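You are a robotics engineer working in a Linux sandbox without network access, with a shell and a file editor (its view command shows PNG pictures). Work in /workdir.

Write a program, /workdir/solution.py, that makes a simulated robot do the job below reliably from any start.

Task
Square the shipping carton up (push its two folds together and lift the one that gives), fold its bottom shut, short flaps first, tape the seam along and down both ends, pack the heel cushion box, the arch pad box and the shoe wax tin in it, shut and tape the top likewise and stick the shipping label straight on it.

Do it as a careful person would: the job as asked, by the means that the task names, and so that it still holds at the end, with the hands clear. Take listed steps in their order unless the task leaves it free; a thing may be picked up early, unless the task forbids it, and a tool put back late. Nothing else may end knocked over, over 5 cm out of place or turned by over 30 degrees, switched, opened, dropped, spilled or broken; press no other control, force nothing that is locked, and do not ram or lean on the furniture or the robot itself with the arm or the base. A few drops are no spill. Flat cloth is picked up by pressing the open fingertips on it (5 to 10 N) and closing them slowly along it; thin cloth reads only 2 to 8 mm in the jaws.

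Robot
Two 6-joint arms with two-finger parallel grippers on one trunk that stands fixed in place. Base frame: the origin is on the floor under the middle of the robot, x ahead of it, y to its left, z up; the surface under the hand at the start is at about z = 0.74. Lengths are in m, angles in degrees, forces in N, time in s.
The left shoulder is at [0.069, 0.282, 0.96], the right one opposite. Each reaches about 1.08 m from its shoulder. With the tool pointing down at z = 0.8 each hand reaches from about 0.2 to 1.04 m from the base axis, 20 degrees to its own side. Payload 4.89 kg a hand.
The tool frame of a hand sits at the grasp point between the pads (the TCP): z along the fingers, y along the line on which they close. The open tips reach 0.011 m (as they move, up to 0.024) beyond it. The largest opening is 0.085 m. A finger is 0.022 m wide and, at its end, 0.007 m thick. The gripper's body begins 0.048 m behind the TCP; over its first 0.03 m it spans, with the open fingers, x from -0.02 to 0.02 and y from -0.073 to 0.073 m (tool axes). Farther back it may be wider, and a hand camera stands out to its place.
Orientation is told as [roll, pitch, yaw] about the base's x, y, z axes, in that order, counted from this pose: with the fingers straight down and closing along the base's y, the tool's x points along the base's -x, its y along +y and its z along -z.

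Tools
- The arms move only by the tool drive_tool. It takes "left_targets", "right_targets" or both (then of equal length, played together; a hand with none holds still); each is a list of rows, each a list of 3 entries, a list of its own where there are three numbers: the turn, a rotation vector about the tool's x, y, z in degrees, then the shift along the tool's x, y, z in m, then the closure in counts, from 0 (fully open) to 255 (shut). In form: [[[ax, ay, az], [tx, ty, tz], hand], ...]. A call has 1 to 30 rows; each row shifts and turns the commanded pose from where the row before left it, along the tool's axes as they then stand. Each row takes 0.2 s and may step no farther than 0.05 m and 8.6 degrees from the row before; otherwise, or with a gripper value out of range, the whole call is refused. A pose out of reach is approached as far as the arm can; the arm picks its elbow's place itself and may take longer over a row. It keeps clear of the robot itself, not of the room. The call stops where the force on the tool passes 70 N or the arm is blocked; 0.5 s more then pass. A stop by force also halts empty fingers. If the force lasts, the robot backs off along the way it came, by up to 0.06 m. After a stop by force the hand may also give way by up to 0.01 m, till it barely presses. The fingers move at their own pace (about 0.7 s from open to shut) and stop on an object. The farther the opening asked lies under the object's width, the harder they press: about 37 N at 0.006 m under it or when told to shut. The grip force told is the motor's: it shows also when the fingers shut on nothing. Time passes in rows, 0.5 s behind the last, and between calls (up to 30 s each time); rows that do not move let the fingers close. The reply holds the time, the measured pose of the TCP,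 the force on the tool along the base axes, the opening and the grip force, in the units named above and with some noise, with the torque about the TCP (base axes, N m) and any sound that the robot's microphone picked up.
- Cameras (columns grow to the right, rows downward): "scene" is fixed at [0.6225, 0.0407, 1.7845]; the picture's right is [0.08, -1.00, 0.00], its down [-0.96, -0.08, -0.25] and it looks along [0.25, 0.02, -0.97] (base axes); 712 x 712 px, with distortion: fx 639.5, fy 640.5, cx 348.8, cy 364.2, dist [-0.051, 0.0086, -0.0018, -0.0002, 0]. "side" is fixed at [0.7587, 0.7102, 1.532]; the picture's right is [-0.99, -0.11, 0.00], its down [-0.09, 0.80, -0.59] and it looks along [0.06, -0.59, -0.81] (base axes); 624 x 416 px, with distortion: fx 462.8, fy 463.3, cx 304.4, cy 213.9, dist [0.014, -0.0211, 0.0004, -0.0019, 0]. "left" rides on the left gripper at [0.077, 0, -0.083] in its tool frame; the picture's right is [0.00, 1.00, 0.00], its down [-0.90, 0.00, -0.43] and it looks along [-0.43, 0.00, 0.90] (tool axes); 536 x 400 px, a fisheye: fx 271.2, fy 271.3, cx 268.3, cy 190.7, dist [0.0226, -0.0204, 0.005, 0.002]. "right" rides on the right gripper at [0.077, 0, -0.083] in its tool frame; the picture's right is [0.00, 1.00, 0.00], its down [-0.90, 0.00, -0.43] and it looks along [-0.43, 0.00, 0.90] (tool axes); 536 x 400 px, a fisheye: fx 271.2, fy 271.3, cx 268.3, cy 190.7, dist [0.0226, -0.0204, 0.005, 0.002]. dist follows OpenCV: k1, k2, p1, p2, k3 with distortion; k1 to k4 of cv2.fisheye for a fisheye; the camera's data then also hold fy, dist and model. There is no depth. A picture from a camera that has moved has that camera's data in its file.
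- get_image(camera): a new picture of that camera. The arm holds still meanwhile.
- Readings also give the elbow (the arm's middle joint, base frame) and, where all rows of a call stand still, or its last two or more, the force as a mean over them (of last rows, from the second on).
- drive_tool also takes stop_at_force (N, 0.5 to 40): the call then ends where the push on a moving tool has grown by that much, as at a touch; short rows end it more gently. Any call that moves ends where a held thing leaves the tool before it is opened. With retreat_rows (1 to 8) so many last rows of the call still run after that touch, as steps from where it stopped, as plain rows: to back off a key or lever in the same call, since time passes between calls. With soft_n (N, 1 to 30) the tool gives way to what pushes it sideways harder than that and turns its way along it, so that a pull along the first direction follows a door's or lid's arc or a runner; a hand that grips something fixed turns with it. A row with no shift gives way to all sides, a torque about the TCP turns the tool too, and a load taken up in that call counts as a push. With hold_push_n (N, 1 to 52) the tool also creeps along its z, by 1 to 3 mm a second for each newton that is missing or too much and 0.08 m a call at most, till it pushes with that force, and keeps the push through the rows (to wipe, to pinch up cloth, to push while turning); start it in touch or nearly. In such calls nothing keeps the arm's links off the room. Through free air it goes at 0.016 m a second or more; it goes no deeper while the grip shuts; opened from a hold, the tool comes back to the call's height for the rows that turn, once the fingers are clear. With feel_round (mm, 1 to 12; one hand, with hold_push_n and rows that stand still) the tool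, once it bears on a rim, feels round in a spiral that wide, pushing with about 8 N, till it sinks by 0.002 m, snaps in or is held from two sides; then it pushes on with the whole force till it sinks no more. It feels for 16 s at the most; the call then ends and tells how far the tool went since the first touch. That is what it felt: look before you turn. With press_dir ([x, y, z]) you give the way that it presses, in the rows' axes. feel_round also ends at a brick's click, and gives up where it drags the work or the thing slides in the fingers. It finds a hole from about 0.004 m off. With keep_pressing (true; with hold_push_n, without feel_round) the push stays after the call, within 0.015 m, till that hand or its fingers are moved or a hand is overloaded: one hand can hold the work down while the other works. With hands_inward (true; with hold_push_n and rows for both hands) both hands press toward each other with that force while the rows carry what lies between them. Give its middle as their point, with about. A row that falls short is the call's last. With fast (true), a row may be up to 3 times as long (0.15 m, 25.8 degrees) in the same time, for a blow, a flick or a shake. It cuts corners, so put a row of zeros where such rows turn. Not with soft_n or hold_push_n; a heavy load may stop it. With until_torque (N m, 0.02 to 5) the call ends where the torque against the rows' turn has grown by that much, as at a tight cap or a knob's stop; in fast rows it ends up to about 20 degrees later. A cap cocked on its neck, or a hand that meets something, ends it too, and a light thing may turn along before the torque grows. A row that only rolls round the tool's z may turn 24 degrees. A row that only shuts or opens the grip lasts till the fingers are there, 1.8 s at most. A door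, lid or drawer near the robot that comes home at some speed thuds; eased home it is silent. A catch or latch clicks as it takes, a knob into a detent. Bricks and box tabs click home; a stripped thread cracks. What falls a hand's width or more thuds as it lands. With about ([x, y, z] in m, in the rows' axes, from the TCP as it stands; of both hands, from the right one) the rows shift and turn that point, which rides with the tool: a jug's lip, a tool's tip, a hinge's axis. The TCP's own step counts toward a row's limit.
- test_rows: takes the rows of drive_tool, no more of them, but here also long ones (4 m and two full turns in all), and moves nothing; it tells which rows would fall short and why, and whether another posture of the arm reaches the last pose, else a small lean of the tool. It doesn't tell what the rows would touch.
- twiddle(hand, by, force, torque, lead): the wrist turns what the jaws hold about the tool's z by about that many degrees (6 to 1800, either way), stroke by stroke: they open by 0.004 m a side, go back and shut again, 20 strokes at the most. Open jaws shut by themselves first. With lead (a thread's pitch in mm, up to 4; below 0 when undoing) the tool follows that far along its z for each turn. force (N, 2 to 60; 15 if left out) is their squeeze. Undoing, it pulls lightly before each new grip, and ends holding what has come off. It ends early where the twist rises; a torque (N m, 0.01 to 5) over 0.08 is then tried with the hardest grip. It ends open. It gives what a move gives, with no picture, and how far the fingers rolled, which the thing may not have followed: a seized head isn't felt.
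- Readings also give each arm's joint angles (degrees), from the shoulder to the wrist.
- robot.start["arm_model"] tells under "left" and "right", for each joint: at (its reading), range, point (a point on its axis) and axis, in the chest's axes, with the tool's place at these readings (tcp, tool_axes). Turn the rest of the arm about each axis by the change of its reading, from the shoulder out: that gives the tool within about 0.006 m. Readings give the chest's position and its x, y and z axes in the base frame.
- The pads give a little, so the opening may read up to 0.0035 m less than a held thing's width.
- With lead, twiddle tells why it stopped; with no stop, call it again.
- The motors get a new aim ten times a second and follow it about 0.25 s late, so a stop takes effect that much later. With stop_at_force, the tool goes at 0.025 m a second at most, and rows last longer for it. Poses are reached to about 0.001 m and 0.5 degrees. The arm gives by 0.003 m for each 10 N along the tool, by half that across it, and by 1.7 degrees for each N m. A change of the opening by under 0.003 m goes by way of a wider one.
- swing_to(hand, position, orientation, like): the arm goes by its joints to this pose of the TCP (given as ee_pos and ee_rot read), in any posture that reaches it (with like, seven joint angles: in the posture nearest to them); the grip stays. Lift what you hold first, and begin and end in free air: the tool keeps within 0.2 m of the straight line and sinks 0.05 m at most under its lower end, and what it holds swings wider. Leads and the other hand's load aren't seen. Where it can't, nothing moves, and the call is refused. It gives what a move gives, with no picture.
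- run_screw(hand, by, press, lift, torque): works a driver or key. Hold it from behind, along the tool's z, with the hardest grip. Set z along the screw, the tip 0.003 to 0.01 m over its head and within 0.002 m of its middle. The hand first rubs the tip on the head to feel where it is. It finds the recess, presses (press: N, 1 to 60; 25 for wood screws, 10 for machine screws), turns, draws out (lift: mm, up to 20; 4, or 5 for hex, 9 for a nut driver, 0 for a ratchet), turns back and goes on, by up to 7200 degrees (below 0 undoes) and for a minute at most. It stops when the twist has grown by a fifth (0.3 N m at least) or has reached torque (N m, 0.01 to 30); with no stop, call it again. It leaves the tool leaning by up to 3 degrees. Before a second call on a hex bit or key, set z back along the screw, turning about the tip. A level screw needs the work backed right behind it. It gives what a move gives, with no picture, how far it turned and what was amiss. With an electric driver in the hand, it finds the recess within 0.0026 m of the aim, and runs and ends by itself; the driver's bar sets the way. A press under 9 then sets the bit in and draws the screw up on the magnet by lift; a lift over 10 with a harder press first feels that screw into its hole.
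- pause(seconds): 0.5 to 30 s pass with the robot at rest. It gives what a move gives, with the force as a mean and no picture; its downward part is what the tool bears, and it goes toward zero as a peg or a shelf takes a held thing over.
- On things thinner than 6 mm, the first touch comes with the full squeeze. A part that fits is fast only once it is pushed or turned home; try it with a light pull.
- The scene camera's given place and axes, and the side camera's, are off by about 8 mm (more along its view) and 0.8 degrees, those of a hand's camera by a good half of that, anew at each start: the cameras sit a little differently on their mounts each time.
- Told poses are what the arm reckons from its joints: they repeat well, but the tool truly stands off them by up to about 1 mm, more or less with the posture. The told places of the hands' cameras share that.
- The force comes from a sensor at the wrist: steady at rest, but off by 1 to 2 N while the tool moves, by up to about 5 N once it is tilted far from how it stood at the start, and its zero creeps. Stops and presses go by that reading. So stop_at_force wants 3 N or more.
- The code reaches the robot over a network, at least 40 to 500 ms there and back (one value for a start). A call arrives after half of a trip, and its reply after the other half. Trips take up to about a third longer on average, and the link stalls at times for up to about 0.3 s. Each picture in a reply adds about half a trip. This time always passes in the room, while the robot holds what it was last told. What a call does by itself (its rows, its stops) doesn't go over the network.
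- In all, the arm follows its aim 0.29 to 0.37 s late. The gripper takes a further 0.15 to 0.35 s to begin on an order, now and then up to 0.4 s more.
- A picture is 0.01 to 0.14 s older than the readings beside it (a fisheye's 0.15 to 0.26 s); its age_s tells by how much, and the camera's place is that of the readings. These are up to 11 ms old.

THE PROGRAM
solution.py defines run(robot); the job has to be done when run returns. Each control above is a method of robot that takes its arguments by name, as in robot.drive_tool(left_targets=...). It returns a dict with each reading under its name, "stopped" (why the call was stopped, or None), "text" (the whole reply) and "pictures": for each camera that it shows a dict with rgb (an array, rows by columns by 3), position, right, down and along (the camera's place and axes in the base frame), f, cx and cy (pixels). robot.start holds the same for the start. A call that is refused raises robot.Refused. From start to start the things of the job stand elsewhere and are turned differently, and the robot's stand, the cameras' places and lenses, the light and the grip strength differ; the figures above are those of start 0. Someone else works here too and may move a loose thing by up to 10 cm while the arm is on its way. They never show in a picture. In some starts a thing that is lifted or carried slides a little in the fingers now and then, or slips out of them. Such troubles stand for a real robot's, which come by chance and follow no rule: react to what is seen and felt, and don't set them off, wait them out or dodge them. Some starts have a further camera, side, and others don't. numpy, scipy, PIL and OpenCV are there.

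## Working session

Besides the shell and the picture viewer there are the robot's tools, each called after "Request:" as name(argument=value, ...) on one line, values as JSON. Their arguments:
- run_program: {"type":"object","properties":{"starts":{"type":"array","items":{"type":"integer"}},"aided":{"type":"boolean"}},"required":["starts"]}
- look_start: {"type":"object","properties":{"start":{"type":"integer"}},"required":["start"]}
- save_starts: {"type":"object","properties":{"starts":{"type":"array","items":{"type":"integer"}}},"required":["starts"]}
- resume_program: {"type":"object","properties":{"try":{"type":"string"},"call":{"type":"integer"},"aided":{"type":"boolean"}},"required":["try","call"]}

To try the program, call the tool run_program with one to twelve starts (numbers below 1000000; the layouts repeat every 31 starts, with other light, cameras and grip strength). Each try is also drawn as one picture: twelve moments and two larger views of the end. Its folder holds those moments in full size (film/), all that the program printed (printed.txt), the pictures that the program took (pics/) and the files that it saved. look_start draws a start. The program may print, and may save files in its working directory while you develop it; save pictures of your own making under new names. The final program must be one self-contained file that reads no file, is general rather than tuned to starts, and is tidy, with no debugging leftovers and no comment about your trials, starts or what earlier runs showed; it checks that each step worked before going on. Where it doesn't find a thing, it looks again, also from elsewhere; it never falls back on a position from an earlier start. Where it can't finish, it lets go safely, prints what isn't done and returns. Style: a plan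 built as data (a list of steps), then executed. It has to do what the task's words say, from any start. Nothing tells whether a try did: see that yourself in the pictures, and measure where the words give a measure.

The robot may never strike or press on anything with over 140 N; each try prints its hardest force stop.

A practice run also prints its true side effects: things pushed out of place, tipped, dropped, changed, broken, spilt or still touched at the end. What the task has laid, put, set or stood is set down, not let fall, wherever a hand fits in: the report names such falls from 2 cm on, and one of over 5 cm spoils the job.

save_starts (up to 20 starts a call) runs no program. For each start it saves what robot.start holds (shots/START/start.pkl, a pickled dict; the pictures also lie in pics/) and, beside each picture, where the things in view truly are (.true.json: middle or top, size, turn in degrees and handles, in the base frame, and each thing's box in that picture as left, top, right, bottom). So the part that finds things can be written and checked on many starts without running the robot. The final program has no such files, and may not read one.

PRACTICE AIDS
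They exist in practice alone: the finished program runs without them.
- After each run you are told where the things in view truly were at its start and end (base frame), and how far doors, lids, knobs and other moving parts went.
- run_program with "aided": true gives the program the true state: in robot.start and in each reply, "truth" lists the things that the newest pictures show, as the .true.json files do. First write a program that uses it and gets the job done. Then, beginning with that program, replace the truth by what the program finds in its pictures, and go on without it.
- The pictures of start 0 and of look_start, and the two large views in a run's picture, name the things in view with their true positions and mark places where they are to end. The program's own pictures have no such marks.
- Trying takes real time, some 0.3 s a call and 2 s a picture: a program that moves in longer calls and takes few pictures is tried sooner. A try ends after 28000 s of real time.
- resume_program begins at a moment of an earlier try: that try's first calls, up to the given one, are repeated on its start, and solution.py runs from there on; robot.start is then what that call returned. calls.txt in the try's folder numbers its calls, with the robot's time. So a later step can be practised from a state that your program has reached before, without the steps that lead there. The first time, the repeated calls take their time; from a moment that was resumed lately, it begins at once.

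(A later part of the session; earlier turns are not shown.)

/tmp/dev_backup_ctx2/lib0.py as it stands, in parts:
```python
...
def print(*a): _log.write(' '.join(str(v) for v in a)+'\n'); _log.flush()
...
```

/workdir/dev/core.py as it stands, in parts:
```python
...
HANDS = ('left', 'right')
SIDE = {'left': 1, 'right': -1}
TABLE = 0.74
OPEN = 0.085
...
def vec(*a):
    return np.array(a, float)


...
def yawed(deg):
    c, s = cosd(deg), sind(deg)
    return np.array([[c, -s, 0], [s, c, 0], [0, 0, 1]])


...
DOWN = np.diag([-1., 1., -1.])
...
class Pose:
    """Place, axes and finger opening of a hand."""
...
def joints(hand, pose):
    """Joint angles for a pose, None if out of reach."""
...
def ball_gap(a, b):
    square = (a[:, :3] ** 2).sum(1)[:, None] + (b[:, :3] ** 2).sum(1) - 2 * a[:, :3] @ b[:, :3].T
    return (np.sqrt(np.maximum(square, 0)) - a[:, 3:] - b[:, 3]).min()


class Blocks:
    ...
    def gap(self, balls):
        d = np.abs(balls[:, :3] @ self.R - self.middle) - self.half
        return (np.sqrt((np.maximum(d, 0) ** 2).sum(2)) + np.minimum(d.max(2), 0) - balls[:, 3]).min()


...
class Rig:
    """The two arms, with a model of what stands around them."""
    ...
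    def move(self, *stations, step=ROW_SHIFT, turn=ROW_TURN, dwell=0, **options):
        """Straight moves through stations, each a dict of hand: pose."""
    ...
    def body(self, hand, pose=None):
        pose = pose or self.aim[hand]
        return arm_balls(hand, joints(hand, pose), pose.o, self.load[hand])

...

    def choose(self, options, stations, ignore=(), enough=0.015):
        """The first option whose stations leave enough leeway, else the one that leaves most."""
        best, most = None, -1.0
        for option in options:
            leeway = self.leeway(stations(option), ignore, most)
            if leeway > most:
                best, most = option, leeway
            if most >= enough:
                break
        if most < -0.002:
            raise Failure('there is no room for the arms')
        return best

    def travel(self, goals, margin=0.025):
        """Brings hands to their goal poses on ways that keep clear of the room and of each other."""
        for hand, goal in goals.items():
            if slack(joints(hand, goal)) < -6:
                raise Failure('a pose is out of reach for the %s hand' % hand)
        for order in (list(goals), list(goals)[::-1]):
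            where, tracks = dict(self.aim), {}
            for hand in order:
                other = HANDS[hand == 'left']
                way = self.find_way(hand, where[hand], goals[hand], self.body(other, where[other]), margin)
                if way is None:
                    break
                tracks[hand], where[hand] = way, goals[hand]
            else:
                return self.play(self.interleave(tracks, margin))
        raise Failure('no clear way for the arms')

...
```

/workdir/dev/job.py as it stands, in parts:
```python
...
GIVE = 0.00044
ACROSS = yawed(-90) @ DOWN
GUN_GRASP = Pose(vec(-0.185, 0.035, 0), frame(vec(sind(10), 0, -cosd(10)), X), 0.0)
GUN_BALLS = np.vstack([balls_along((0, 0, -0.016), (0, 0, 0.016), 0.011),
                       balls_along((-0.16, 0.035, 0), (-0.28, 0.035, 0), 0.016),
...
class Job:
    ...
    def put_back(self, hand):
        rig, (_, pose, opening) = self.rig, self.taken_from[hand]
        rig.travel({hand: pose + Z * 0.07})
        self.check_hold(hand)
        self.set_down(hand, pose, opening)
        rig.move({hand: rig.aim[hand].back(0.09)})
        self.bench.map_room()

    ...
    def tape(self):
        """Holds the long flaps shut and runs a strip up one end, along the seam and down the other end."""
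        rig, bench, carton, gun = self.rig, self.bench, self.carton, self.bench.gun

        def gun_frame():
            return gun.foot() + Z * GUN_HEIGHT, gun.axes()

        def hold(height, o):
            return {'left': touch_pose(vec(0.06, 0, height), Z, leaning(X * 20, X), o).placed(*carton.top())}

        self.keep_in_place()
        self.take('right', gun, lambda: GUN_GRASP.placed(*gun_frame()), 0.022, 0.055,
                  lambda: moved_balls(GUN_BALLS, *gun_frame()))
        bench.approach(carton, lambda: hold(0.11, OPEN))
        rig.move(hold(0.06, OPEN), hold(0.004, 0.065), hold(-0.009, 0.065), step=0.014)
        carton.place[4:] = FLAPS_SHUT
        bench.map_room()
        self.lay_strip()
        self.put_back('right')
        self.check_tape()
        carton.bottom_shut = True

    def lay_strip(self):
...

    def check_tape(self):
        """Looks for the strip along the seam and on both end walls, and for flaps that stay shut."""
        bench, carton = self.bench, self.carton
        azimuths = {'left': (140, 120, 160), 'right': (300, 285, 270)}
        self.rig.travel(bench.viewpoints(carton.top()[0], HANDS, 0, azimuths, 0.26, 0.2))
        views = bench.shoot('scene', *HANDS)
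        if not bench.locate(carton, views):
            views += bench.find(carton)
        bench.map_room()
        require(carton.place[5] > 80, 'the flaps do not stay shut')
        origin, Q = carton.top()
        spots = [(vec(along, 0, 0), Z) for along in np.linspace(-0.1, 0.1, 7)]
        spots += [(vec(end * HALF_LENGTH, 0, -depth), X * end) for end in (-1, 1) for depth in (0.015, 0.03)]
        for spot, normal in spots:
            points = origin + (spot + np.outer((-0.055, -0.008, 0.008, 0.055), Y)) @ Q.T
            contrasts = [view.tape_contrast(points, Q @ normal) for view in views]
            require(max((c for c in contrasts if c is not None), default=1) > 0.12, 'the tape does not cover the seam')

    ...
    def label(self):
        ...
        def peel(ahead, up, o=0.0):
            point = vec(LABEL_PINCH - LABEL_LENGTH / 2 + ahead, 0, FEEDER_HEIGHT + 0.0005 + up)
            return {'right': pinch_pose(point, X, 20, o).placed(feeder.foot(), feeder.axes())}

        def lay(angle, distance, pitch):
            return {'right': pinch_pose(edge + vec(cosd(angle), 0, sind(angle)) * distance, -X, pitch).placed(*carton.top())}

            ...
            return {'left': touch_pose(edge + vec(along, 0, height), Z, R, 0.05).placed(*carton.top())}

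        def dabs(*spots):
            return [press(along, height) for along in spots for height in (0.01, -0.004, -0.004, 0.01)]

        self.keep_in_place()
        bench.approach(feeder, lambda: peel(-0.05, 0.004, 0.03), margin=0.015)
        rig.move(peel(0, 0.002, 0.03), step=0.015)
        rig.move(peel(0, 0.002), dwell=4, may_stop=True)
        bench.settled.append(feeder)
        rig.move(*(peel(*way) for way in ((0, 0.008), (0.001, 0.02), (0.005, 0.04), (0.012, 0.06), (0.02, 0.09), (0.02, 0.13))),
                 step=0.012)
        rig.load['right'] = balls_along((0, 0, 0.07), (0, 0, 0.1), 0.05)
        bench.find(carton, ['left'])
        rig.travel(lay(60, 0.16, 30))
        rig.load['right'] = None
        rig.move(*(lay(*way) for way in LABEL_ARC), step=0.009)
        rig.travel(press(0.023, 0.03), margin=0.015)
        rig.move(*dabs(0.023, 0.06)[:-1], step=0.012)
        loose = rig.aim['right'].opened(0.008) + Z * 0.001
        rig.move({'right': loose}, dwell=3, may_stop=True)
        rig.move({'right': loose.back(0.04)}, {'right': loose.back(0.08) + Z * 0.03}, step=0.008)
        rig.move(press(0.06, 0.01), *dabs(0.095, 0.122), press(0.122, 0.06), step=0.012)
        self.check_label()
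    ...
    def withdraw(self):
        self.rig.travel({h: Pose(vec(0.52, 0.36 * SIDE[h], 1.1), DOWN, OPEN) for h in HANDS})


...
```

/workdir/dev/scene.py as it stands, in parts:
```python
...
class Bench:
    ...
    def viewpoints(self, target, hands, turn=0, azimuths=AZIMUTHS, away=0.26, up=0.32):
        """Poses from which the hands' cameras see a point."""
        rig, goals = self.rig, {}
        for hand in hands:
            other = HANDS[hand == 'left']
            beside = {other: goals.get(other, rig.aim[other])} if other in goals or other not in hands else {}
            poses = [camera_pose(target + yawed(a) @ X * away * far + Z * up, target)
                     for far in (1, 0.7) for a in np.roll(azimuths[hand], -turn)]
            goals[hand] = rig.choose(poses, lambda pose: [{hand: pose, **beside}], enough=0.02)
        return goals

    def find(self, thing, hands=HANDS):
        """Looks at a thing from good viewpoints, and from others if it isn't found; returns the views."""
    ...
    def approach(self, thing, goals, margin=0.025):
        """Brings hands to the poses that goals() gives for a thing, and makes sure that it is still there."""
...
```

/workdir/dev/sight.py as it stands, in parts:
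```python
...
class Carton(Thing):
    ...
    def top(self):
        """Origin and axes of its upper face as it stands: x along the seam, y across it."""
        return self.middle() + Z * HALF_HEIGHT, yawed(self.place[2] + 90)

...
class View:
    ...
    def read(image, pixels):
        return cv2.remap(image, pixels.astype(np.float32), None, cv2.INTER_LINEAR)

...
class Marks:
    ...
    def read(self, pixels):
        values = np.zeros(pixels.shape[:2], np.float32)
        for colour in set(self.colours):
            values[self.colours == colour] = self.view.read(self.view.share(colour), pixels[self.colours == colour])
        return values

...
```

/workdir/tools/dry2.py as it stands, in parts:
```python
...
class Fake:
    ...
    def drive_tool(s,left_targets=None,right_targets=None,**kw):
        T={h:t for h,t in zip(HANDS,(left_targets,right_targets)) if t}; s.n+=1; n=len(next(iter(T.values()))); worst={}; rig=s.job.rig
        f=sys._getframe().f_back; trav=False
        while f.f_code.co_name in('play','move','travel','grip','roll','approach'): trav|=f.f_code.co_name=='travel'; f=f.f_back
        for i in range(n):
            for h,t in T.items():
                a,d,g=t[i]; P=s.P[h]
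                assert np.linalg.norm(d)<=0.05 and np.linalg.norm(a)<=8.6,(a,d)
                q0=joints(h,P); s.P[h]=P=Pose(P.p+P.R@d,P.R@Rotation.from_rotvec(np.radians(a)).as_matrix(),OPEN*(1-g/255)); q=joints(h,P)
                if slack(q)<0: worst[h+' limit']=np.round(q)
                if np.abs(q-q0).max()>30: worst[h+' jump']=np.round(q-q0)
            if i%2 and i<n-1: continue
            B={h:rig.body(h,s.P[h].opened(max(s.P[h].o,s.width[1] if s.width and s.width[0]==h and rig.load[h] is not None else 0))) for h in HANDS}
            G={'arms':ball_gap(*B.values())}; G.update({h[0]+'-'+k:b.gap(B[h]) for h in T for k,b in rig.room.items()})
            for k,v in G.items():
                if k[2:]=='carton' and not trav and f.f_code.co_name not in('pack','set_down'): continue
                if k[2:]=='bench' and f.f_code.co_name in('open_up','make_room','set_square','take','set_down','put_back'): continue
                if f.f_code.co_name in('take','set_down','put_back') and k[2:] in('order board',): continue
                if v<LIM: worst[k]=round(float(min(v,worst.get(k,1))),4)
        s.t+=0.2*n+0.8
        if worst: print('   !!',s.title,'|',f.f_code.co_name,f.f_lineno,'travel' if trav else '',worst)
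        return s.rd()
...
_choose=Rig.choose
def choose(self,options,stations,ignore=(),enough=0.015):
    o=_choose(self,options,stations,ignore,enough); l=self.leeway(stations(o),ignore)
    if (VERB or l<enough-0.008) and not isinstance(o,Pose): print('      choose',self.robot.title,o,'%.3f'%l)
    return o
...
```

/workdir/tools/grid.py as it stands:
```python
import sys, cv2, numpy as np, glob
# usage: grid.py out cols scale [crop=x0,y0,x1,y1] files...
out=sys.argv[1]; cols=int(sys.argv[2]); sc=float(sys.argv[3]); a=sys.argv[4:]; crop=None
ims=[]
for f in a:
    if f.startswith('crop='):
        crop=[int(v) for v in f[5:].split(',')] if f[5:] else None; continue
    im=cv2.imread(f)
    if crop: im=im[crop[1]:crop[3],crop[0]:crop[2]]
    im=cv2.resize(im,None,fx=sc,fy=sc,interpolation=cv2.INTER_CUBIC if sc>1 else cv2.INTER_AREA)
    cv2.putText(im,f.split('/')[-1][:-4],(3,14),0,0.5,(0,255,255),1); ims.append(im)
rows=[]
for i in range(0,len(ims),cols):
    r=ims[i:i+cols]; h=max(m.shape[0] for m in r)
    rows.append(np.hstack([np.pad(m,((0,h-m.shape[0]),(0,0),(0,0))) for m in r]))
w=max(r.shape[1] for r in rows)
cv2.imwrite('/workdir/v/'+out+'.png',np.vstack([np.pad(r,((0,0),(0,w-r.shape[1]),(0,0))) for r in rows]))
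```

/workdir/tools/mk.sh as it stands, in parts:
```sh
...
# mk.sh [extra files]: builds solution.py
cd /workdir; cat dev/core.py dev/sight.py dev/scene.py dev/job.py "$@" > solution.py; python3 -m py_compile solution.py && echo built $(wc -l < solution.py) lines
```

```bash
cd /workdir && python3 - <<'E'
s=open('dev/job.py').read()
s=s.replace("""        self.lay_strip()
        self.put_back('right')
        self.check_tape()
""","""        self.lay_strip()
        rig.travel(self.tape_viewpoints(['left']))
        self.put_back('right')
        self.check_tape()
""")
s=s.replace("""    def check_tape(self):""","""    def tape_viewpoints(self, hands):
        azimuths = {'left': (140, 120, 100), 'right': (300, 285, 270)}
        return self.bench.viewpoints(self.carton.top()[0], hands, 0, azimuths, 0.26, 0.2)

    def check_tape(self):""")
s=s.replace("""        azimuths = {'left': (140, 120, 160), 'right': (300, 285, 270)}
        self.rig.travel(bench.viewpoints(carton.top()[0], HANDS, 0, azimuths, 0.26, 0.2))
""","""        self.rig.travel(self.tape_viewpoints(HANDS))
""")
open('dev/job.py','w').write(s)
s=open('dev/core.py').read()
s=s.replace("ignore=(), enough=0.015):","ignore=(), enough=0.02):")
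open('dev/core.py','w').write(s)
s=open('tools/dry2.py').read()
s=s.replace("enough=0.015","enough=0.02").replace("and k[2:] in('order board',): continue","and (k[2:] in('order board',) or f.f_code.co_name=='take' and k[2:]==f.f_locals['thing'].name and n==1): continue")
open('tools/dry2.py','w').write(s)
E
V=1 python3 tools/dry2.py 2
```

```text
== start 2
   flat [ 0.788 -0.02   0.   ] -> [ 0.788 -0.02   0.   ] work [0.74 0.01]
   make room at the folds of the carton     sim 0 cpu 0.0
   push the folds together and lift one     sim 30 cpu 1.2
   set the carton square                    sim 32 cpu 1.4
      choose stand it bottom up (45, 45, 1, array([-0.,  0.,  0.])) 0.051
      choose stand it bottom up (45, 45, -1, array([-0.,  0.,  0.])) 0.039
   stand it bottom up                       sim 24 cpu 1.3
      choose turn its bottom seam to the gun (45, 60, 1, array([0., 0., 0.])) 0.057
      choose turn its bottom seam to the gun (45, 60, -1, array([0., 0., 0.])) 0.023
   turn its bottom seam to the gun          sim 22 cpu 1.3
   fold the short bottom flaps              sim 20 cpu 1.0
   fold the long bottom flaps               sim 30 cpu 1.0
      choose tape the bottom (0, 15) 0.032
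   FAIL tape the bottom no clear way for the arms [('tape', 1403), ('put_back', 1376), ('travel', 360)]
   calls 60 pics 41 sim 227 cpu 10.2
```

```bash
cd /workdir && cat > /tmp/t8.py <<'E'
src0=open('/workdir/tools/dry2.py').read()
exec(src0.split("if __name__")[0])
_fw=Rig.find_way
def fw(self,hand,start,goal,other,margin):
    w=_fw(self,hand,start,goal,other,margin)
    if w is None:
        print('noway',hand,start.p,goal.p,joints(hand,start),joints(hand,goal),start.o,goal.o)
        for P in(start,goal): B=self.body(hand,P); print(ball_gap(B,other),{k:round(b.gap(B),3) for k,b in self.room.items()})
    return w
Rig.find_way=fw
exec("if __name__"+src0.split("if __name__")[1])
E
python3 /tmp/t8.py 2
```

```text
== start 2
   flat [ 0.788 -0.02   0.   ] -> [ 0.788 -0.02   0.   ] work [0.74 0.01]
noway right [0.544 0.175 1.035] [ 0.904 -0.444  0.839] [ 39.998  40.347 104.463 228.131  87.481 -48.731] [-13.571  57.611  48.081 103.218  80.308  75.612] 0.0 0.0
0.028237828562848864 {'label feeder': np.float64(0.251), 'order board': np.float64(0.244), 'heel cushion box': np.float64(0.345), 'arch pad box': np.float64(0.289), 'shoe wax tin': np.float64(0.276), 'carton': np.float64(0.018), 'bench': np.float64(0.134), 'back': np.float64(0.372)}
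0.38823445104414234 {'label feeder': np.float64(0.041), 'order board': np.float64(0.516), 'heel cushion box': np.float64(0.676), 'arch pad box': np.float64(0.6), 'shoe wax tin': np.float64(0.518), 'carton': np.float64(0.196), 'bench': np.float64(0.068), 'back': np.float64(0.064)}
noway right [0.544 0.175 1.035] [ 0.904 -0.444  0.839] [ 39.998  40.347 104.463 228.131  87.481 -48.731] [-13.571  57.611  48.081 103.218  80.308  75.612] 0.0 0.0
0.028237828562848864 {'label feeder': np.float64(0.251), 'order board': np.float64(0.244), 'heel cushion box': np.float64(0.345), 'arch pad box': np.float64(0.289), 'shoe wax tin': np.float64(0.276), 'carton': np.float64(0.018), 'bench': np.float64(0.134), 'back': np.float64(0.372)}
0.38823445104414234 {'label feeder': np.float64(0.041), 'order board': np.float64(0.516), 'heel cushion box': np.float64(0.676), 'arch pad box': np.float64(0.6), 'shoe wax tin': np.float64(0.518), 'carton': np.float64(0.196), 'bench': np.float64(0.068), 'back': np.float64(0.064)}
   FAIL tape the bottom no clear way for the arms [('tape', 1403), ('put_back', 1376), ('travel', 360)]
   calls 60 pics 41 sim 227 cpu 10.3
```

```bash
cd /workdir && python3 - <<'E'
s=open('dev/job.py').read()
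s=s.replace("""        rig.travel(self.tape_viewpoints(['left']))
        self.put_back('right')
""","""        self.put_back('right')
""")
s=s.replace("""    def tape_viewpoints(self, hands):
        azimuths = {'left': (140, 120, 100), 'right': (300, 285, 270)}
        return self.bench.viewpoints(self.carton.top()[0], hands, 0, azimuths, 0.26, 0.2)

""","")
s=s.replace("""        self.rig.travel(self.tape_viewpoints(HANDS))
""","""        azimuths = {'left': (140, 120, 160), 'right': (300, 285, 270)}
        self.rig.travel(bench.viewpoints(carton.top()[0], HANDS, 0, azimuths, 0.26, 0.2))
""")
s=s.replace("""        rig.travel({hand: pose + Z * 0.07})
""","""        other = HANDS[hand == 'left']
        rig.travel({other: PARKED[other], hand: pose + Z * 0.07})
""")
s=s.replace("""        self.rig.travel({h: Pose(vec(0.52, 0.36 * SIDE[h], 1.1), DOWN, OPEN) for h in HANDS})""","""        self.rig.travel(PARKED)""")
s=s.replace("""ACROSS = yawed(-90) @ DOWN
""","""ACROSS = yawed(-90) @ DOWN
PARKED = {hand: Pose(vec(0.62, 0.42 * SIDE[hand], 1.08), DOWN, OPEN) for hand in HANDS}
""")
open('dev/job.py','w').write(s)
E
V=1 python3 /tmp/t8.py 2
```

```text
== start 2
   flat [ 0.788 -0.02   0.   ] -> [ 0.788 -0.02   0.   ] work [0.74 0.01]
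   make room at the folds of the carton     sim 0 cpu 0.0
   push the folds together and lift one     sim 30 cpu 1.2
   set the carton square                    sim 32 cpu 1.5
      choose stand it bottom up (45, 45, 1, array([-0.,  0.,  0.])) 0.051
      choose stand it bottom up (45, 45, -1, array([-0.,  0.,  0.])) 0.039
   stand it bottom up                       sim 24 cpu 1.4
      choose turn its bottom seam to the gun (45, 60, 1, array([0., 0., 0.])) 0.057
      choose turn its bottom seam to the gun (45, 60, -1, array([0., 0., 0.])) 0.023
   turn its bottom seam to the gun          sim 22 cpu 1.4
   fold the short bottom flaps              sim 20 cpu 1.0
   fold the long bottom flaps               sim 30 cpu 1.0
      choose tape the bottom (0, 15) 0.032
   tape the bottom                          sim 88 cpu 2.2
      choose lay the carton on its side (45, 45, 1, array([-0.,  0.,  0.])) 0.056
      choose lay the carton on its side (45, 45, -1, array([-0.,  0.,  0.])) 0.038
   lay the carton on its side               sim 26 cpu 1.3
      choose stand it top up (45, 45, 1, array([-0.012,  0.   ,  0.   ])) 0.032
      choose stand it top up (45, 45, -1, array([-0.012,  0.   ,  0.   ])) 0.032
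   stand it top up                          sim 24 cpu 1.5
      choose turn its top seam to the gun (45, 60, 1, array([0.   , 0.   , 0.012])) 0.036
      choose turn its top seam to the gun (45, 60, -1, array([0.   , 0.   , 0.012])) 0.032
   turn its top seam to the gun             sim 22 cpu 1.4
      choose pack the heel cushion box 270 0.014
      choose pack the heel cushion box 270 0.014
   !! pack the heel cushion box | set_down 1369  {'l-carton': 0.004}
   !! pack the heel cushion box | set_down 1370  {'l-carton': -0.0048}
   !! pack the heel cushion box | set_down 1372  {'l-carton': -0.002}
   pack the heel cushion box                sim 26 cpu 0.5
      choose pack the arch pad box 270 0.014
      choose pack the arch pad box 270 0.014
   !! pack the arch pad box | set_down 1369  {'l-carton': 0.004}
   !! pack the arch pad box | set_down 1370  {'l-carton': -0.005}
   !! pack the arch pad box | set_down 1372  {'l-carton': -0.0057}
   pack the arch pad box                    sim 26 cpu 0.3
      choose pack the shoe wax tin 315 0.065
      choose pack the shoe wax tin 315 0.065
   !! pack the shoe wax tin | take 1347  {'l-shoe wax tin': -0.0004}
   !! pack the shoe wax tin | set_down 1369  {'l-carton': 0.0035}
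   !! pack the shoe wax tin | set_down 1370  {'l-carton': -0.0052}
   !! pack the shoe wax tin | set_down 1372  {'l-carton': -0.0049}
   pack the shoe wax tin                    sim 29 cpu 0.6
   fold the short top flaps                 sim 21 cpu 1.0
   fold the long top flaps                  sim 29 cpu 1.0
      choose tape the top (0, 15) 0.032
   tape the top                             sim 88 cpu 2.0
   !! stick the label on | label 1534  {'r-label feeder': -0.0036}
   !! stick the label on | label 1536  {'r-label feeder': 0.0024}
noway right [ 0.654 -0.34   0.954] [0.691 0.001 0.997] [ -8.622  31.34  134.707 235.837  81.902 -92.969] [ 39.138  41.161  78.308 137.545 148.267 -20.995] 0.0 0.0
0.34063448779821626 {'label feeder': np.float64(0.054), 'order board': np.float64(0.567), 'carton': np.float64(0.171), 'tape gun': np.float64(0.096), 'bench': np.float64(0.129), 'back': np.float64(0.232)}
-0.052541168790888396 {'label feeder': np.float64(0.212), 'order board': np.float64(0.315), 'carton': np.float64(0.052), 'tape gun': np.float64(0.234), 'bench': np.float64(0.157), 'back': np.float64(0.222)}
noway right [ 0.654 -0.34   0.954] [0.691 0.001 0.997] [ -8.622  31.34  134.707 235.837  81.902 -92.969] [ 39.138  41.161  78.308 137.545 148.267 -20.995] 0.0 0.0
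0.34063448779821626 {'label feeder': np.float64(0.054), 'order board': np.float64(0.567), 'carton': np.float64(0.171), 'tape gun': np.float64(0.096), 'bench': np.float64(0.129), 'back': np.float64(0.232)}
-0.052541168790888396 {'label feeder': np.float64(0.212), 'order board': np.float64(0.315), 'carton': np.float64(0.052), 'tape gun': np.float64(0.234), 'bench': np.float64(0.157), 'back': np.float64(0.222)}
   FAIL stick the label on no clear way for the arms [('label', 1540), ('travel', 360)]
   calls 157 pics 109 sim 554 cpu 20.0
```

```bash
cd /workdir && cut -c1-190 runs/025_start2/log.txt; ls runs/025_start2/pics/*.png; python3 tools/grid.py a 3 0.9 $(ls runs/025_start2/pics/*.png | sed -n '2p;3p;5p;6p;8p;9p')
```

```text
pre t=332.1 |l 581.6 170.0 984.1 F-0.3 -2.3 2.1 o84.8 |r 588.8 -340.4 822.8 F-0.7 1.2 -1.1 o29.7
    {'centre': [0.709, -0.34, 0.815], 'size': [0.092, 0.138, 0.0], 'yaw': -90.0, 'tilt': 0, 'foot_top_z': [0.815, 0.816]}
at t=333.8 |l 581.5 169.9 984.1 F0.1 -2.4 2.4 o84.8 |r 633.6 -340.1 822.2 F-0.5 1.1 -2.3 o29.7
    {'centre': [0.709, -0.34, 0.815], 'size': [0.092, 0.138, 0.0], 'yaw': -90.0, 'tilt': 0, 'foot_top_z': [0.815, 0.816]}
shut t=336.6 |l 581.3 170.1 984.2 F-0.1 -2.6 2.4 o84.8 |r 634.1 -340.3 828.2 F1.4 2.2 11.7 o1.9
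    {'centre': [0.709, -0.34, 0.82], 'size': [0.092, 0.138, 0.0], 'yaw': -90.0, 'tilt': 0, 'foot_top_z': [0.815, 0.825]}
up t=337.9 |l 581.6 170.0 984.0 F0.3 -2.7 2.1 o84.8 |r 635.4 -340.1 832.3 F4.6 4.1 2.7 o0.3
    {'centre': [0.71, -0.34, 0.823], 'size': [0.092, 0.138, 0.0], 'yaw': -90.0, 'tilt': 0, 'foot_top_z': [0.815, 0.83]}
up t=339.1 |l 581.5 170.0 984.1 F0.4 -2.6 2.4 o84.8 |r 634.8 -340.6 842.4 F0.4 2.7 -1.6 o0.3
    {'centre': [0.709, -0.341, 0.828], 'size': [0.092, 0.138, 0.0], 'yaw': -90.0, 'tilt': 11, 'foot_top_z': [0.815, 0.84]}
up t=340.8 |l 581.5 170.0 984.0 F0.0 -2.9 2.2 o84.8 |r 638.3 -340.0 861.9 F0.6 0.8 -2.6 o0.3
    {'centre': [0.71, -0.34, 0.837], 'size': [0.092, 0.138, 0.0], 'yaw': -90.0, 'tilt': 21, 'foot_top_z': [0.815, 0.86]}
up t=342.3 |l 581.5 170.0 984.0 F0.3 -2.5 2.6 o84.8 |r 645.8 -340.0 882.2 F-0.2 0.7 -2.1 o0.3
    {'centre': [0.713, -0.34, 0.848], 'size': [0.092, 0.138, 0.0], 'yaw': -90.0, 'tilt': 32, 'foot_top_z': [0.815, 0.88]}
up t=344.2 |l 581.5 170.0 984.1 F0.2 -2.2 2.5 o84.8 |r 653.8 -340.2 912.6 F0.0 0.7 -2.1 o0.3
    {'centre': [0.714, -0.34, 0.869], 'size': [0.092, 0.138, 0.0], 'yaw': -90.0, 'tilt': 43, 'foot_top_z': [0.828, 0.91]}
up t=345.9 |l 581.5 170.0 984.0 F0.4 -2.4 2.4 o84.8 |r 654.0 -339.9 952.6 F0.3 2.1 -3.0 o0.3
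    {'centre': [0.715, -0.34, 0.909], 'size': [0.092, 0.138, 0.0], 'yaw': -90.0, 'tilt': 43, 'foot_top_z': [0.868, 0.95]}
view 14.133739174840443
over t=358.9 |l 787.4 172.4 1039.5 F0.1 -2.2 3.4 o84.8 |r 663.0 83.1 1043.4 F0.3 0.5 -1.6 o0.3
    {'centre': [0.706, 0.048, 0.992], 'size': [0.092, 0.138, 0.0], 'yaw': -129.0, 'tilt': 49, 'foot_top_z': [0.944, 1.04]}
runs/025_start2/pics/196_right.png
runs/025_start2/pics/199_right.png
runs/025_start2/pics/201_right.png
runs/025_start2/pics/203_right.png
runs/025_start2/pics/206_right.png
runs/025_start2/pics/209_right.png
runs/025_start2/pics/212_right.png
runs/025_start2/pics/213_side.png
runs/025_start2/pics/218_left.png
runs/025_start2/pics/219_right.png
runs/025_start2/pics/220_side.png
```

View /workdir/v/a.png

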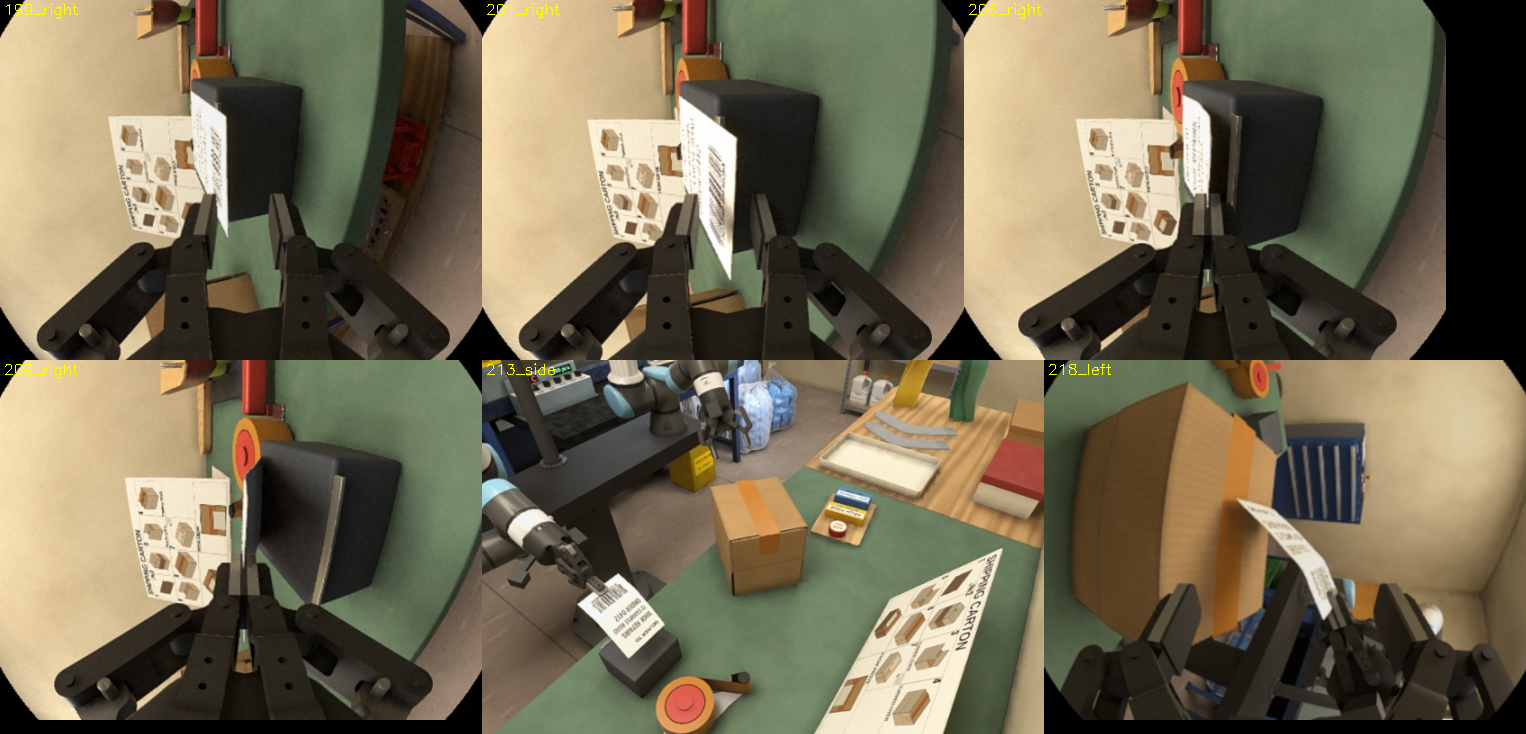

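```bash
cd /workdir && python3 - <<'E'
s=open('dev/job.py').read()
s=s.replace("""        rig.move(peel(0, 0.002), dwell=4, may_stop=True)
""","""        rig.move(peel(0, 0.006), dwell=4, may_stop=True)
""")
s=s.replace("((0, 0.008), (0.001, 0.02),","((0, 0.01), (0.001, 0.02),")
s=s.replace("""        bench.find(carton, ['left'])
        rig.travel(lay(60, 0.16, 30))
""","""        bench.approach(carton, lambda: {**bench.viewpoints(carton.top()[0], ['left'], 0, {'left': (60, 80, 40)}, 0.24, 0.17),
                                        **lay(60, 0.16, 30)})
""")
open('dev/job.py','w').write(s)
s=open('tools/dry2.py').read()
s=s.replace("                if v<LIM:","                if f.f_code.co_name=='set_down' and k[2:]=='carton': v=rig.room['carton'].gap(B[k[0]=='l' and 'left' or 'right'][lambda_(B[k[0]=='l' and 'left' or 'right'])]) if 0 else rig.room['carton'].gap((lambda b:b[b[:,2]>TABLE+0.035])(B['left' if k[0]=='l' else 'right']))\n                if f.f_code.co_name=='label' and k=='r-label feeder': continue\n                if v<LIM:")
open('tools/dry2.py','w').write(s)
E
(python3 /tmp/t8.py $(seq 0 15) > /tmp/d1.txt 2>&1 &); python3 /tmp/t8.py $(seq 16 30) > /tmp/d2.txt 2>&1; sleep 15; cat /tmp/d1.txt /tmp/d2.txt | grep -v "np.float64" | cut -c1-190 | head -150
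```

```text
== start 16
   flat [ 0.794 -0.089 27.   ] -> [ 0.794 -0.089 27.   ] work [ 0.74 -0.05]
   !! push the folds together and lift one | open_up 1196  {'r-tape gun': -0.0106}
   !! push the folds together and lift one | open_up 1199  {'r-tape gun': -0.0174}
   !! push the folds together and lift one | open_up 1201  {'r-tape gun': 0.0017}
   FAIL fold the long bottom flaps a pose is out of reach for the left hand [('fold_long_flaps', 1331), ('travel', 349)]
   calls 34 pics 33 sim 137 cpu 7.5
== start 17
   flat [ 0.792 -0.053 -1.   ] -> [ 0.77  -0.028  0.   ] work [ 0.74  -0.025]
   !! fold the long bottom flaps | fold_long_flaps 1331 travel {'left limit': array([  11.,   61.,   12.,   66.,   77., -119.])}
   !! pack the heel cushion box | set_down 1369  {'l-carton': 0.004}
   !! pack the heel cushion box | set_down 1370  {'l-carton': 0.004}
   !! pack the arch pad box | set_down 1369  {'l-carton': 0.004}
   !! pack the arch pad box | set_down 1370  {'l-carton': 0.004}
   !! pack the shoe wax tin | take 1347  {'l-shoe wax tin': 0.0023}
   !! pack the shoe wax tin | set_down 1369  {'l-carton': 0.0036}
   !! pack the shoe wax tin | set_down 1370  {'l-carton': 0.0036}
   calls 173 pics 119 sim 620 cpu 22.9
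== start 18
   flat [ 0.834  0.162 12.   ] -> [0.77  0.182 0.   ] work [0.74  0.155]
   FAIL make room at the folds of the carton a pose is out of reach for the right hand [('make_room', 1175), ('approach', 991), ('travel', 349)]
   calls 1 pics 0 sim 2 cpu 0.6
== start 19
   flat [ 0.853  0.022 16.   ] -> [0.81  0.007 0.   ] work [0.74  0.025]
   !! push the folds together and lift one | open_up 1196  {'r-label feeder': 0.006}
   !! push the folds together and lift one | open_up 1199  {'r-label feeder': 0.0019, 'l-order board': -0.0021}
   !! pack the heel cushion box | set_down 1369  {'l-carton': 0.004}
   !! pack the heel cushion box | set_down 1370  {'l-carton': 0.004}
   !! pack the arch pad box | set_down 1369  {'l-carton': 0.004}
   !! pack the arch pad box | set_down 1370  {'l-carton': 0.004}
   !! pack the shoe wax tin | take 1347  {'l-shoe wax tin': -0.0004}
   !! pack the shoe wax tin | set_down 1369  {'l-carton': 0.0035}
   !! pack the shoe wax tin | set_down 1370  {'l-carton': 0.0035}
   calls 170 pics 119 sim 612 cpu 23.5
== start 20
   flat [ 0.813  0.038 -3.   ] -> [0.81  0.038 7.   ] work [0.74  0.035]
   !! push the folds together and lift one | open_up 1196  {'r-label feeder': 0.0002}
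   !! push the folds together and lift one | open_up 1199  {'r-label feeder': -0.0004, 'l-order board': 0.0007, 'r-tape gun': 0.0042}
   !! pack the heel cushion box | set_down 1369  {'l-carton': 0.004}
   !! pack the heel cushion box | set_down 1370  {'l-carton': 0.004}
   !! pack the arch pad box | set_down 1369  {'l-carton': 0.004}
   !! pack the arch pad box | set_down 1370  {'l-carton': 0.004}
   !! pack the shoe wax tin | take 1347  {'l-shoe wax tin': -0.0006}
   !! pack the shoe wax tin | set_down 1369  {'l-carton': 0.0036}
   !! pack the shoe wax tin | set_down 1370  {'l-carton': 0.0036}
   calls 171 pics 119 sim 614 cpu 22.7
== start 21
   flat [ 0.811 -0.072 -9.   ] -> [ 0.75  -0.017  7.   ] work [ 0.74 -0.03]
   !! fold the long bottom flaps | fold_long_flaps 1331 travel {'left limit': array([  12.,   62.,   10.,   65.,   77., -119.])}
   FAIL pack the heel cushion box there is no room for the arms [('pack', 1497), ('take', 57), ('take', 1345), ('approach', 990), ('<lambda>', 1345), ('best_grasp', 1484), ('choose', 64), ('
   calls 86 pics 69 sim 336 cpu 14.4
== start 22
   flat [  0.797   0.058 -27.   ] -> [ 0.77   0.068 -7.   ] work [0.74 0.06]
   !! pack the heel cushion box | set_down 1369  {'l-carton': 0.004}
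   !! pack the heel cushion box | set_down 1370  {'l-carton': 0.004}
   !! pack the arch pad box | set_down 1369  {'l-carton': 0.004}
   !! pack the arch pad box | set_down 1370  {'l-carton': 0.004}
   !! pack the shoe wax tin | take 1347  {'l-shoe wax tin': 0.0034}
   !! pack the shoe wax tin | set_down 1369  {'l-carton': 0.0035}
   !! pack the shoe wax tin | set_down 1370  {'l-carton': 0.0035}
   calls 170 pics 119 sim 612 cpu 21.0
== start 23
   flat [ 0.747  0.088 -7.   ] -> [ 0.747  0.088 -7.   ] work [0.74 0.07]
   !! pack the heel cushion box | set_down 1369  {'l-carton': 0.004}
   !! pack the heel cushion box | set_down 1370  {'l-carton': 0.004}
   !! pack the arch pad box | set_down 1369  {'l-carton': 0.004}
   !! pack the arch pad box | set_down 1370  {'l-carton': 0.004}
   !! pack the shoe wax tin | take 1347  {'l-shoe wax tin': 0.0024}
   !! pack the shoe wax tin | set_down 1369  {'l-carton': 0.0035}
   !! pack the shoe wax tin | set_down 1370  {'l-carton': 0.0035}
   calls 166 pics 113 sim 591 cpu 19.6
== start 24
   flat [  0.814   0.172 -13.   ] -> [0.81  0.197 7.   ] work [0.74  0.155]
   !! push the folds together and lift one | open_up 1202  {'right limit': array([ 28.,  76.,   0.,  71., 104., 112.])}
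   !! push the folds together and lift one | open_up 1204  {'right limit': array([ 24.,  77.,   0.,  74., 100., 107.])}
   !! set the carton square | set_square 1228  {'right limit': array([ 36.,  81.,   0.,  94.,  97., 118.])}
   !! set the carton square | set_square 1230  {'right limit': array([ 32.,  74.,   8.,  95.,  96., 115.])}
   FAIL fold the short bottom flaps a pose is out of reach for the right hand [('fold_short_flaps', 1305), ('approach', 991), ('travel', 349)]
   calls 31 pics 30 sim 126 cpu 6.6
== start 25
   flat [ 0.788 -0.02   0.   ] -> [ 0.788 -0.02   0.   ] work [0.74  0.035]
   !! pack the heel cushion box | set_down 1369  {'l-carton': 0.004}
   !! pack the heel cushion box | set_down 1370  {'l-carton': 0.004}
   !! pack the arch pad box | set_down 1369  {'l-carton': 0.004}
   !! pack the arch pad box | set_down 1370  {'l-carton': 0.004}
   !! pack the shoe wax tin | take 1347  {'l-shoe wax tin': -0.0006}
   !! pack the shoe wax tin | set_down 1369  {'l-carton': 0.0035}
   !! pack the shoe wax tin | set_down 1370  {'l-carton': 0.0035}
   calls 165 pics 113 sim 594 cpu 19.4
== start 26
   flat [ 0.849 -0.011 23.   ] -> [0.81  0.019 7.   ] work [0.74  0.045]
   !! pack the heel cushion box | set_down 1369  {'l-carton': 0.004}
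   !! pack the heel cushion box | set_down 1370  {'l-carton': 0.004}
   !! pack the arch pad box | set_down 1369  {'l-carton': 0.004}
   !! pack the arch pad box | set_down 1370  {'l-carton': 0.004}
   !! pack the shoe wax tin | take 1347  {'l-shoe wax tin': 0.0034}
   !! pack the shoe wax tin | set_down 1369  {'l-carton': 0.0035}
   !! pack the shoe wax tin | set_down 1370  {'l-carton': 0.0035}
   calls 171 pics 119 sim 612 cpu 19.5
== start 27
   flat [ 0.843 -0.039  3.   ] -> [ 0.77  -0.009  0.   ] work [ 0.74 -0.02]
   !! push the folds together and lift one | open_up 1196  {'r-label feeder': 0.0055}
   !! push the folds together and lift one | open_up 1199  {'r-label feeder': 0.0016, 'l-order board': 0.0014, 'l-heel cushion box': 0.0013}
   !! push the folds together and lift one | open_up 1201  {'l-order board': 0.0023, 'l-heel cushion box': 0.0026}
   !! push the folds together and lift one | open_up 1202  {'l-order board': 0.0025, 'l-heel cushion box': 0.0039}
   !! tape the bottom | take 1345 travel {'r-back': -0.0001}
   !! tape the bottom | take 1347  {'r-back': -0.0004}
   !! tape the bottom | take 1348  {'r-back': 0.0041}
   !! tape the bottom | take 1354  {'r-back': 0.0023}
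   !! tape the bottom | put_back 1378 travel {'r-back': 0.0023}
   !! tape the bottom | set_down 1369  {'r-back': 0.0023}
   !! tape the bottom | set_down 1370  {'r-back': 0.0023}
   !! tape the bottom | set_down 1372  {'r-back': -0.0004}
   !! tape the bottom | put_back 1381  {'r-back': -0.0002}
   !! pack the heel cushion box | set_down 1369  {'l-carton': 0.004}
   !! pack the heel cushion box | set_down 1370  {'l-carton': 0.004}
   !! pack the arch pad box | set_down 1369  {'l-carton': 0.004}
   !! pack the arch pad box | set_down 1370  {'l-carton': 0.004}
   !! pack the shoe wax tin | take 1347  {'l-shoe wax tin': -0.0004}
   !! pack the shoe wax tin | set_down 1369  {'l-carton': 0.0035}
   !! pack the shoe wax tin | set_down 1370  {'l-carton': 0.0035}
   !! tape the top | take 1345 travel {'r-back': -0.0001}
   !! tape the top | take 1347  {'r-back': -0.0004}
   !! tape the top | take 1348  {'r-back': 0.0041}
   !! tape the top | take 1354  {'r-back': 0.0023}
   !! tape the top | put_back 1378 travel {'r-back': 0.0023}
   !! tape the top | set_down 1369  {'r-back': 0.0023}
   !! tape the top | set_down 1370  {'r-back': 0.0023}
   !! tape the top | set_down 1372  {'r-back': -0.0004}
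   !! tape the top | put_back 1381  {'r-back': -0.0002}
   calls 174 pics 119 sim 624 cpu 19.1
== start 28
   flat [ 0.818  0.119 -2.   ] -> [0.81  0.144 7.   ] work [0.74 0.14]
   !! push the folds together and lift one | open_up 1199  {'l-order board': 0.0047}
   !! push the folds together and lift one | open_up 1202  {'right limit': array([ 25.,  76.,   0.,  71., 104., 109.])}
   !! push the folds together and lift one | open_up 1204  {'right limit': array([ 24.,  71.,  11.,  78., 103., 107.])}
   FAIL fold the short bottom flaps a pose is out of reach for the right hand [('fold_short_flaps', 1305), ('approach', 991), ('travel', 349)]
   calls 31 pics 30 sim 124 cpu 5.9
== start 29
   flat [  0.812  -0.071 -40.   ] -> [ 0.81  -0.036 -7.   ] work [ 0.74 -0.01]
   FAIL make room at the folds of the carton a pose is out of reach for the left hand [('make_room', 1175), ('approach', 991), ('travel', 349)]
   calls 1 pics 0 sim 2 cpu 0.5
== start 30
   flat [ 0.838 -0.093  4.   ] -> [ 0.77  -0.063 -7.   ] work [ 0.74  -0.075]
   !! fold the long bottom flaps | fold_long_flaps 1330  {'left limit': array([  25.,   59.,   11.,   71.,   91., -105.])}
   FAIL fold the long bottom flaps a pose is out of reach for the left hand [('fold_long_flaps', 1331), ('travel', 349)]
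   calls 39 pics 39 sim 165 cpu 7.4
```

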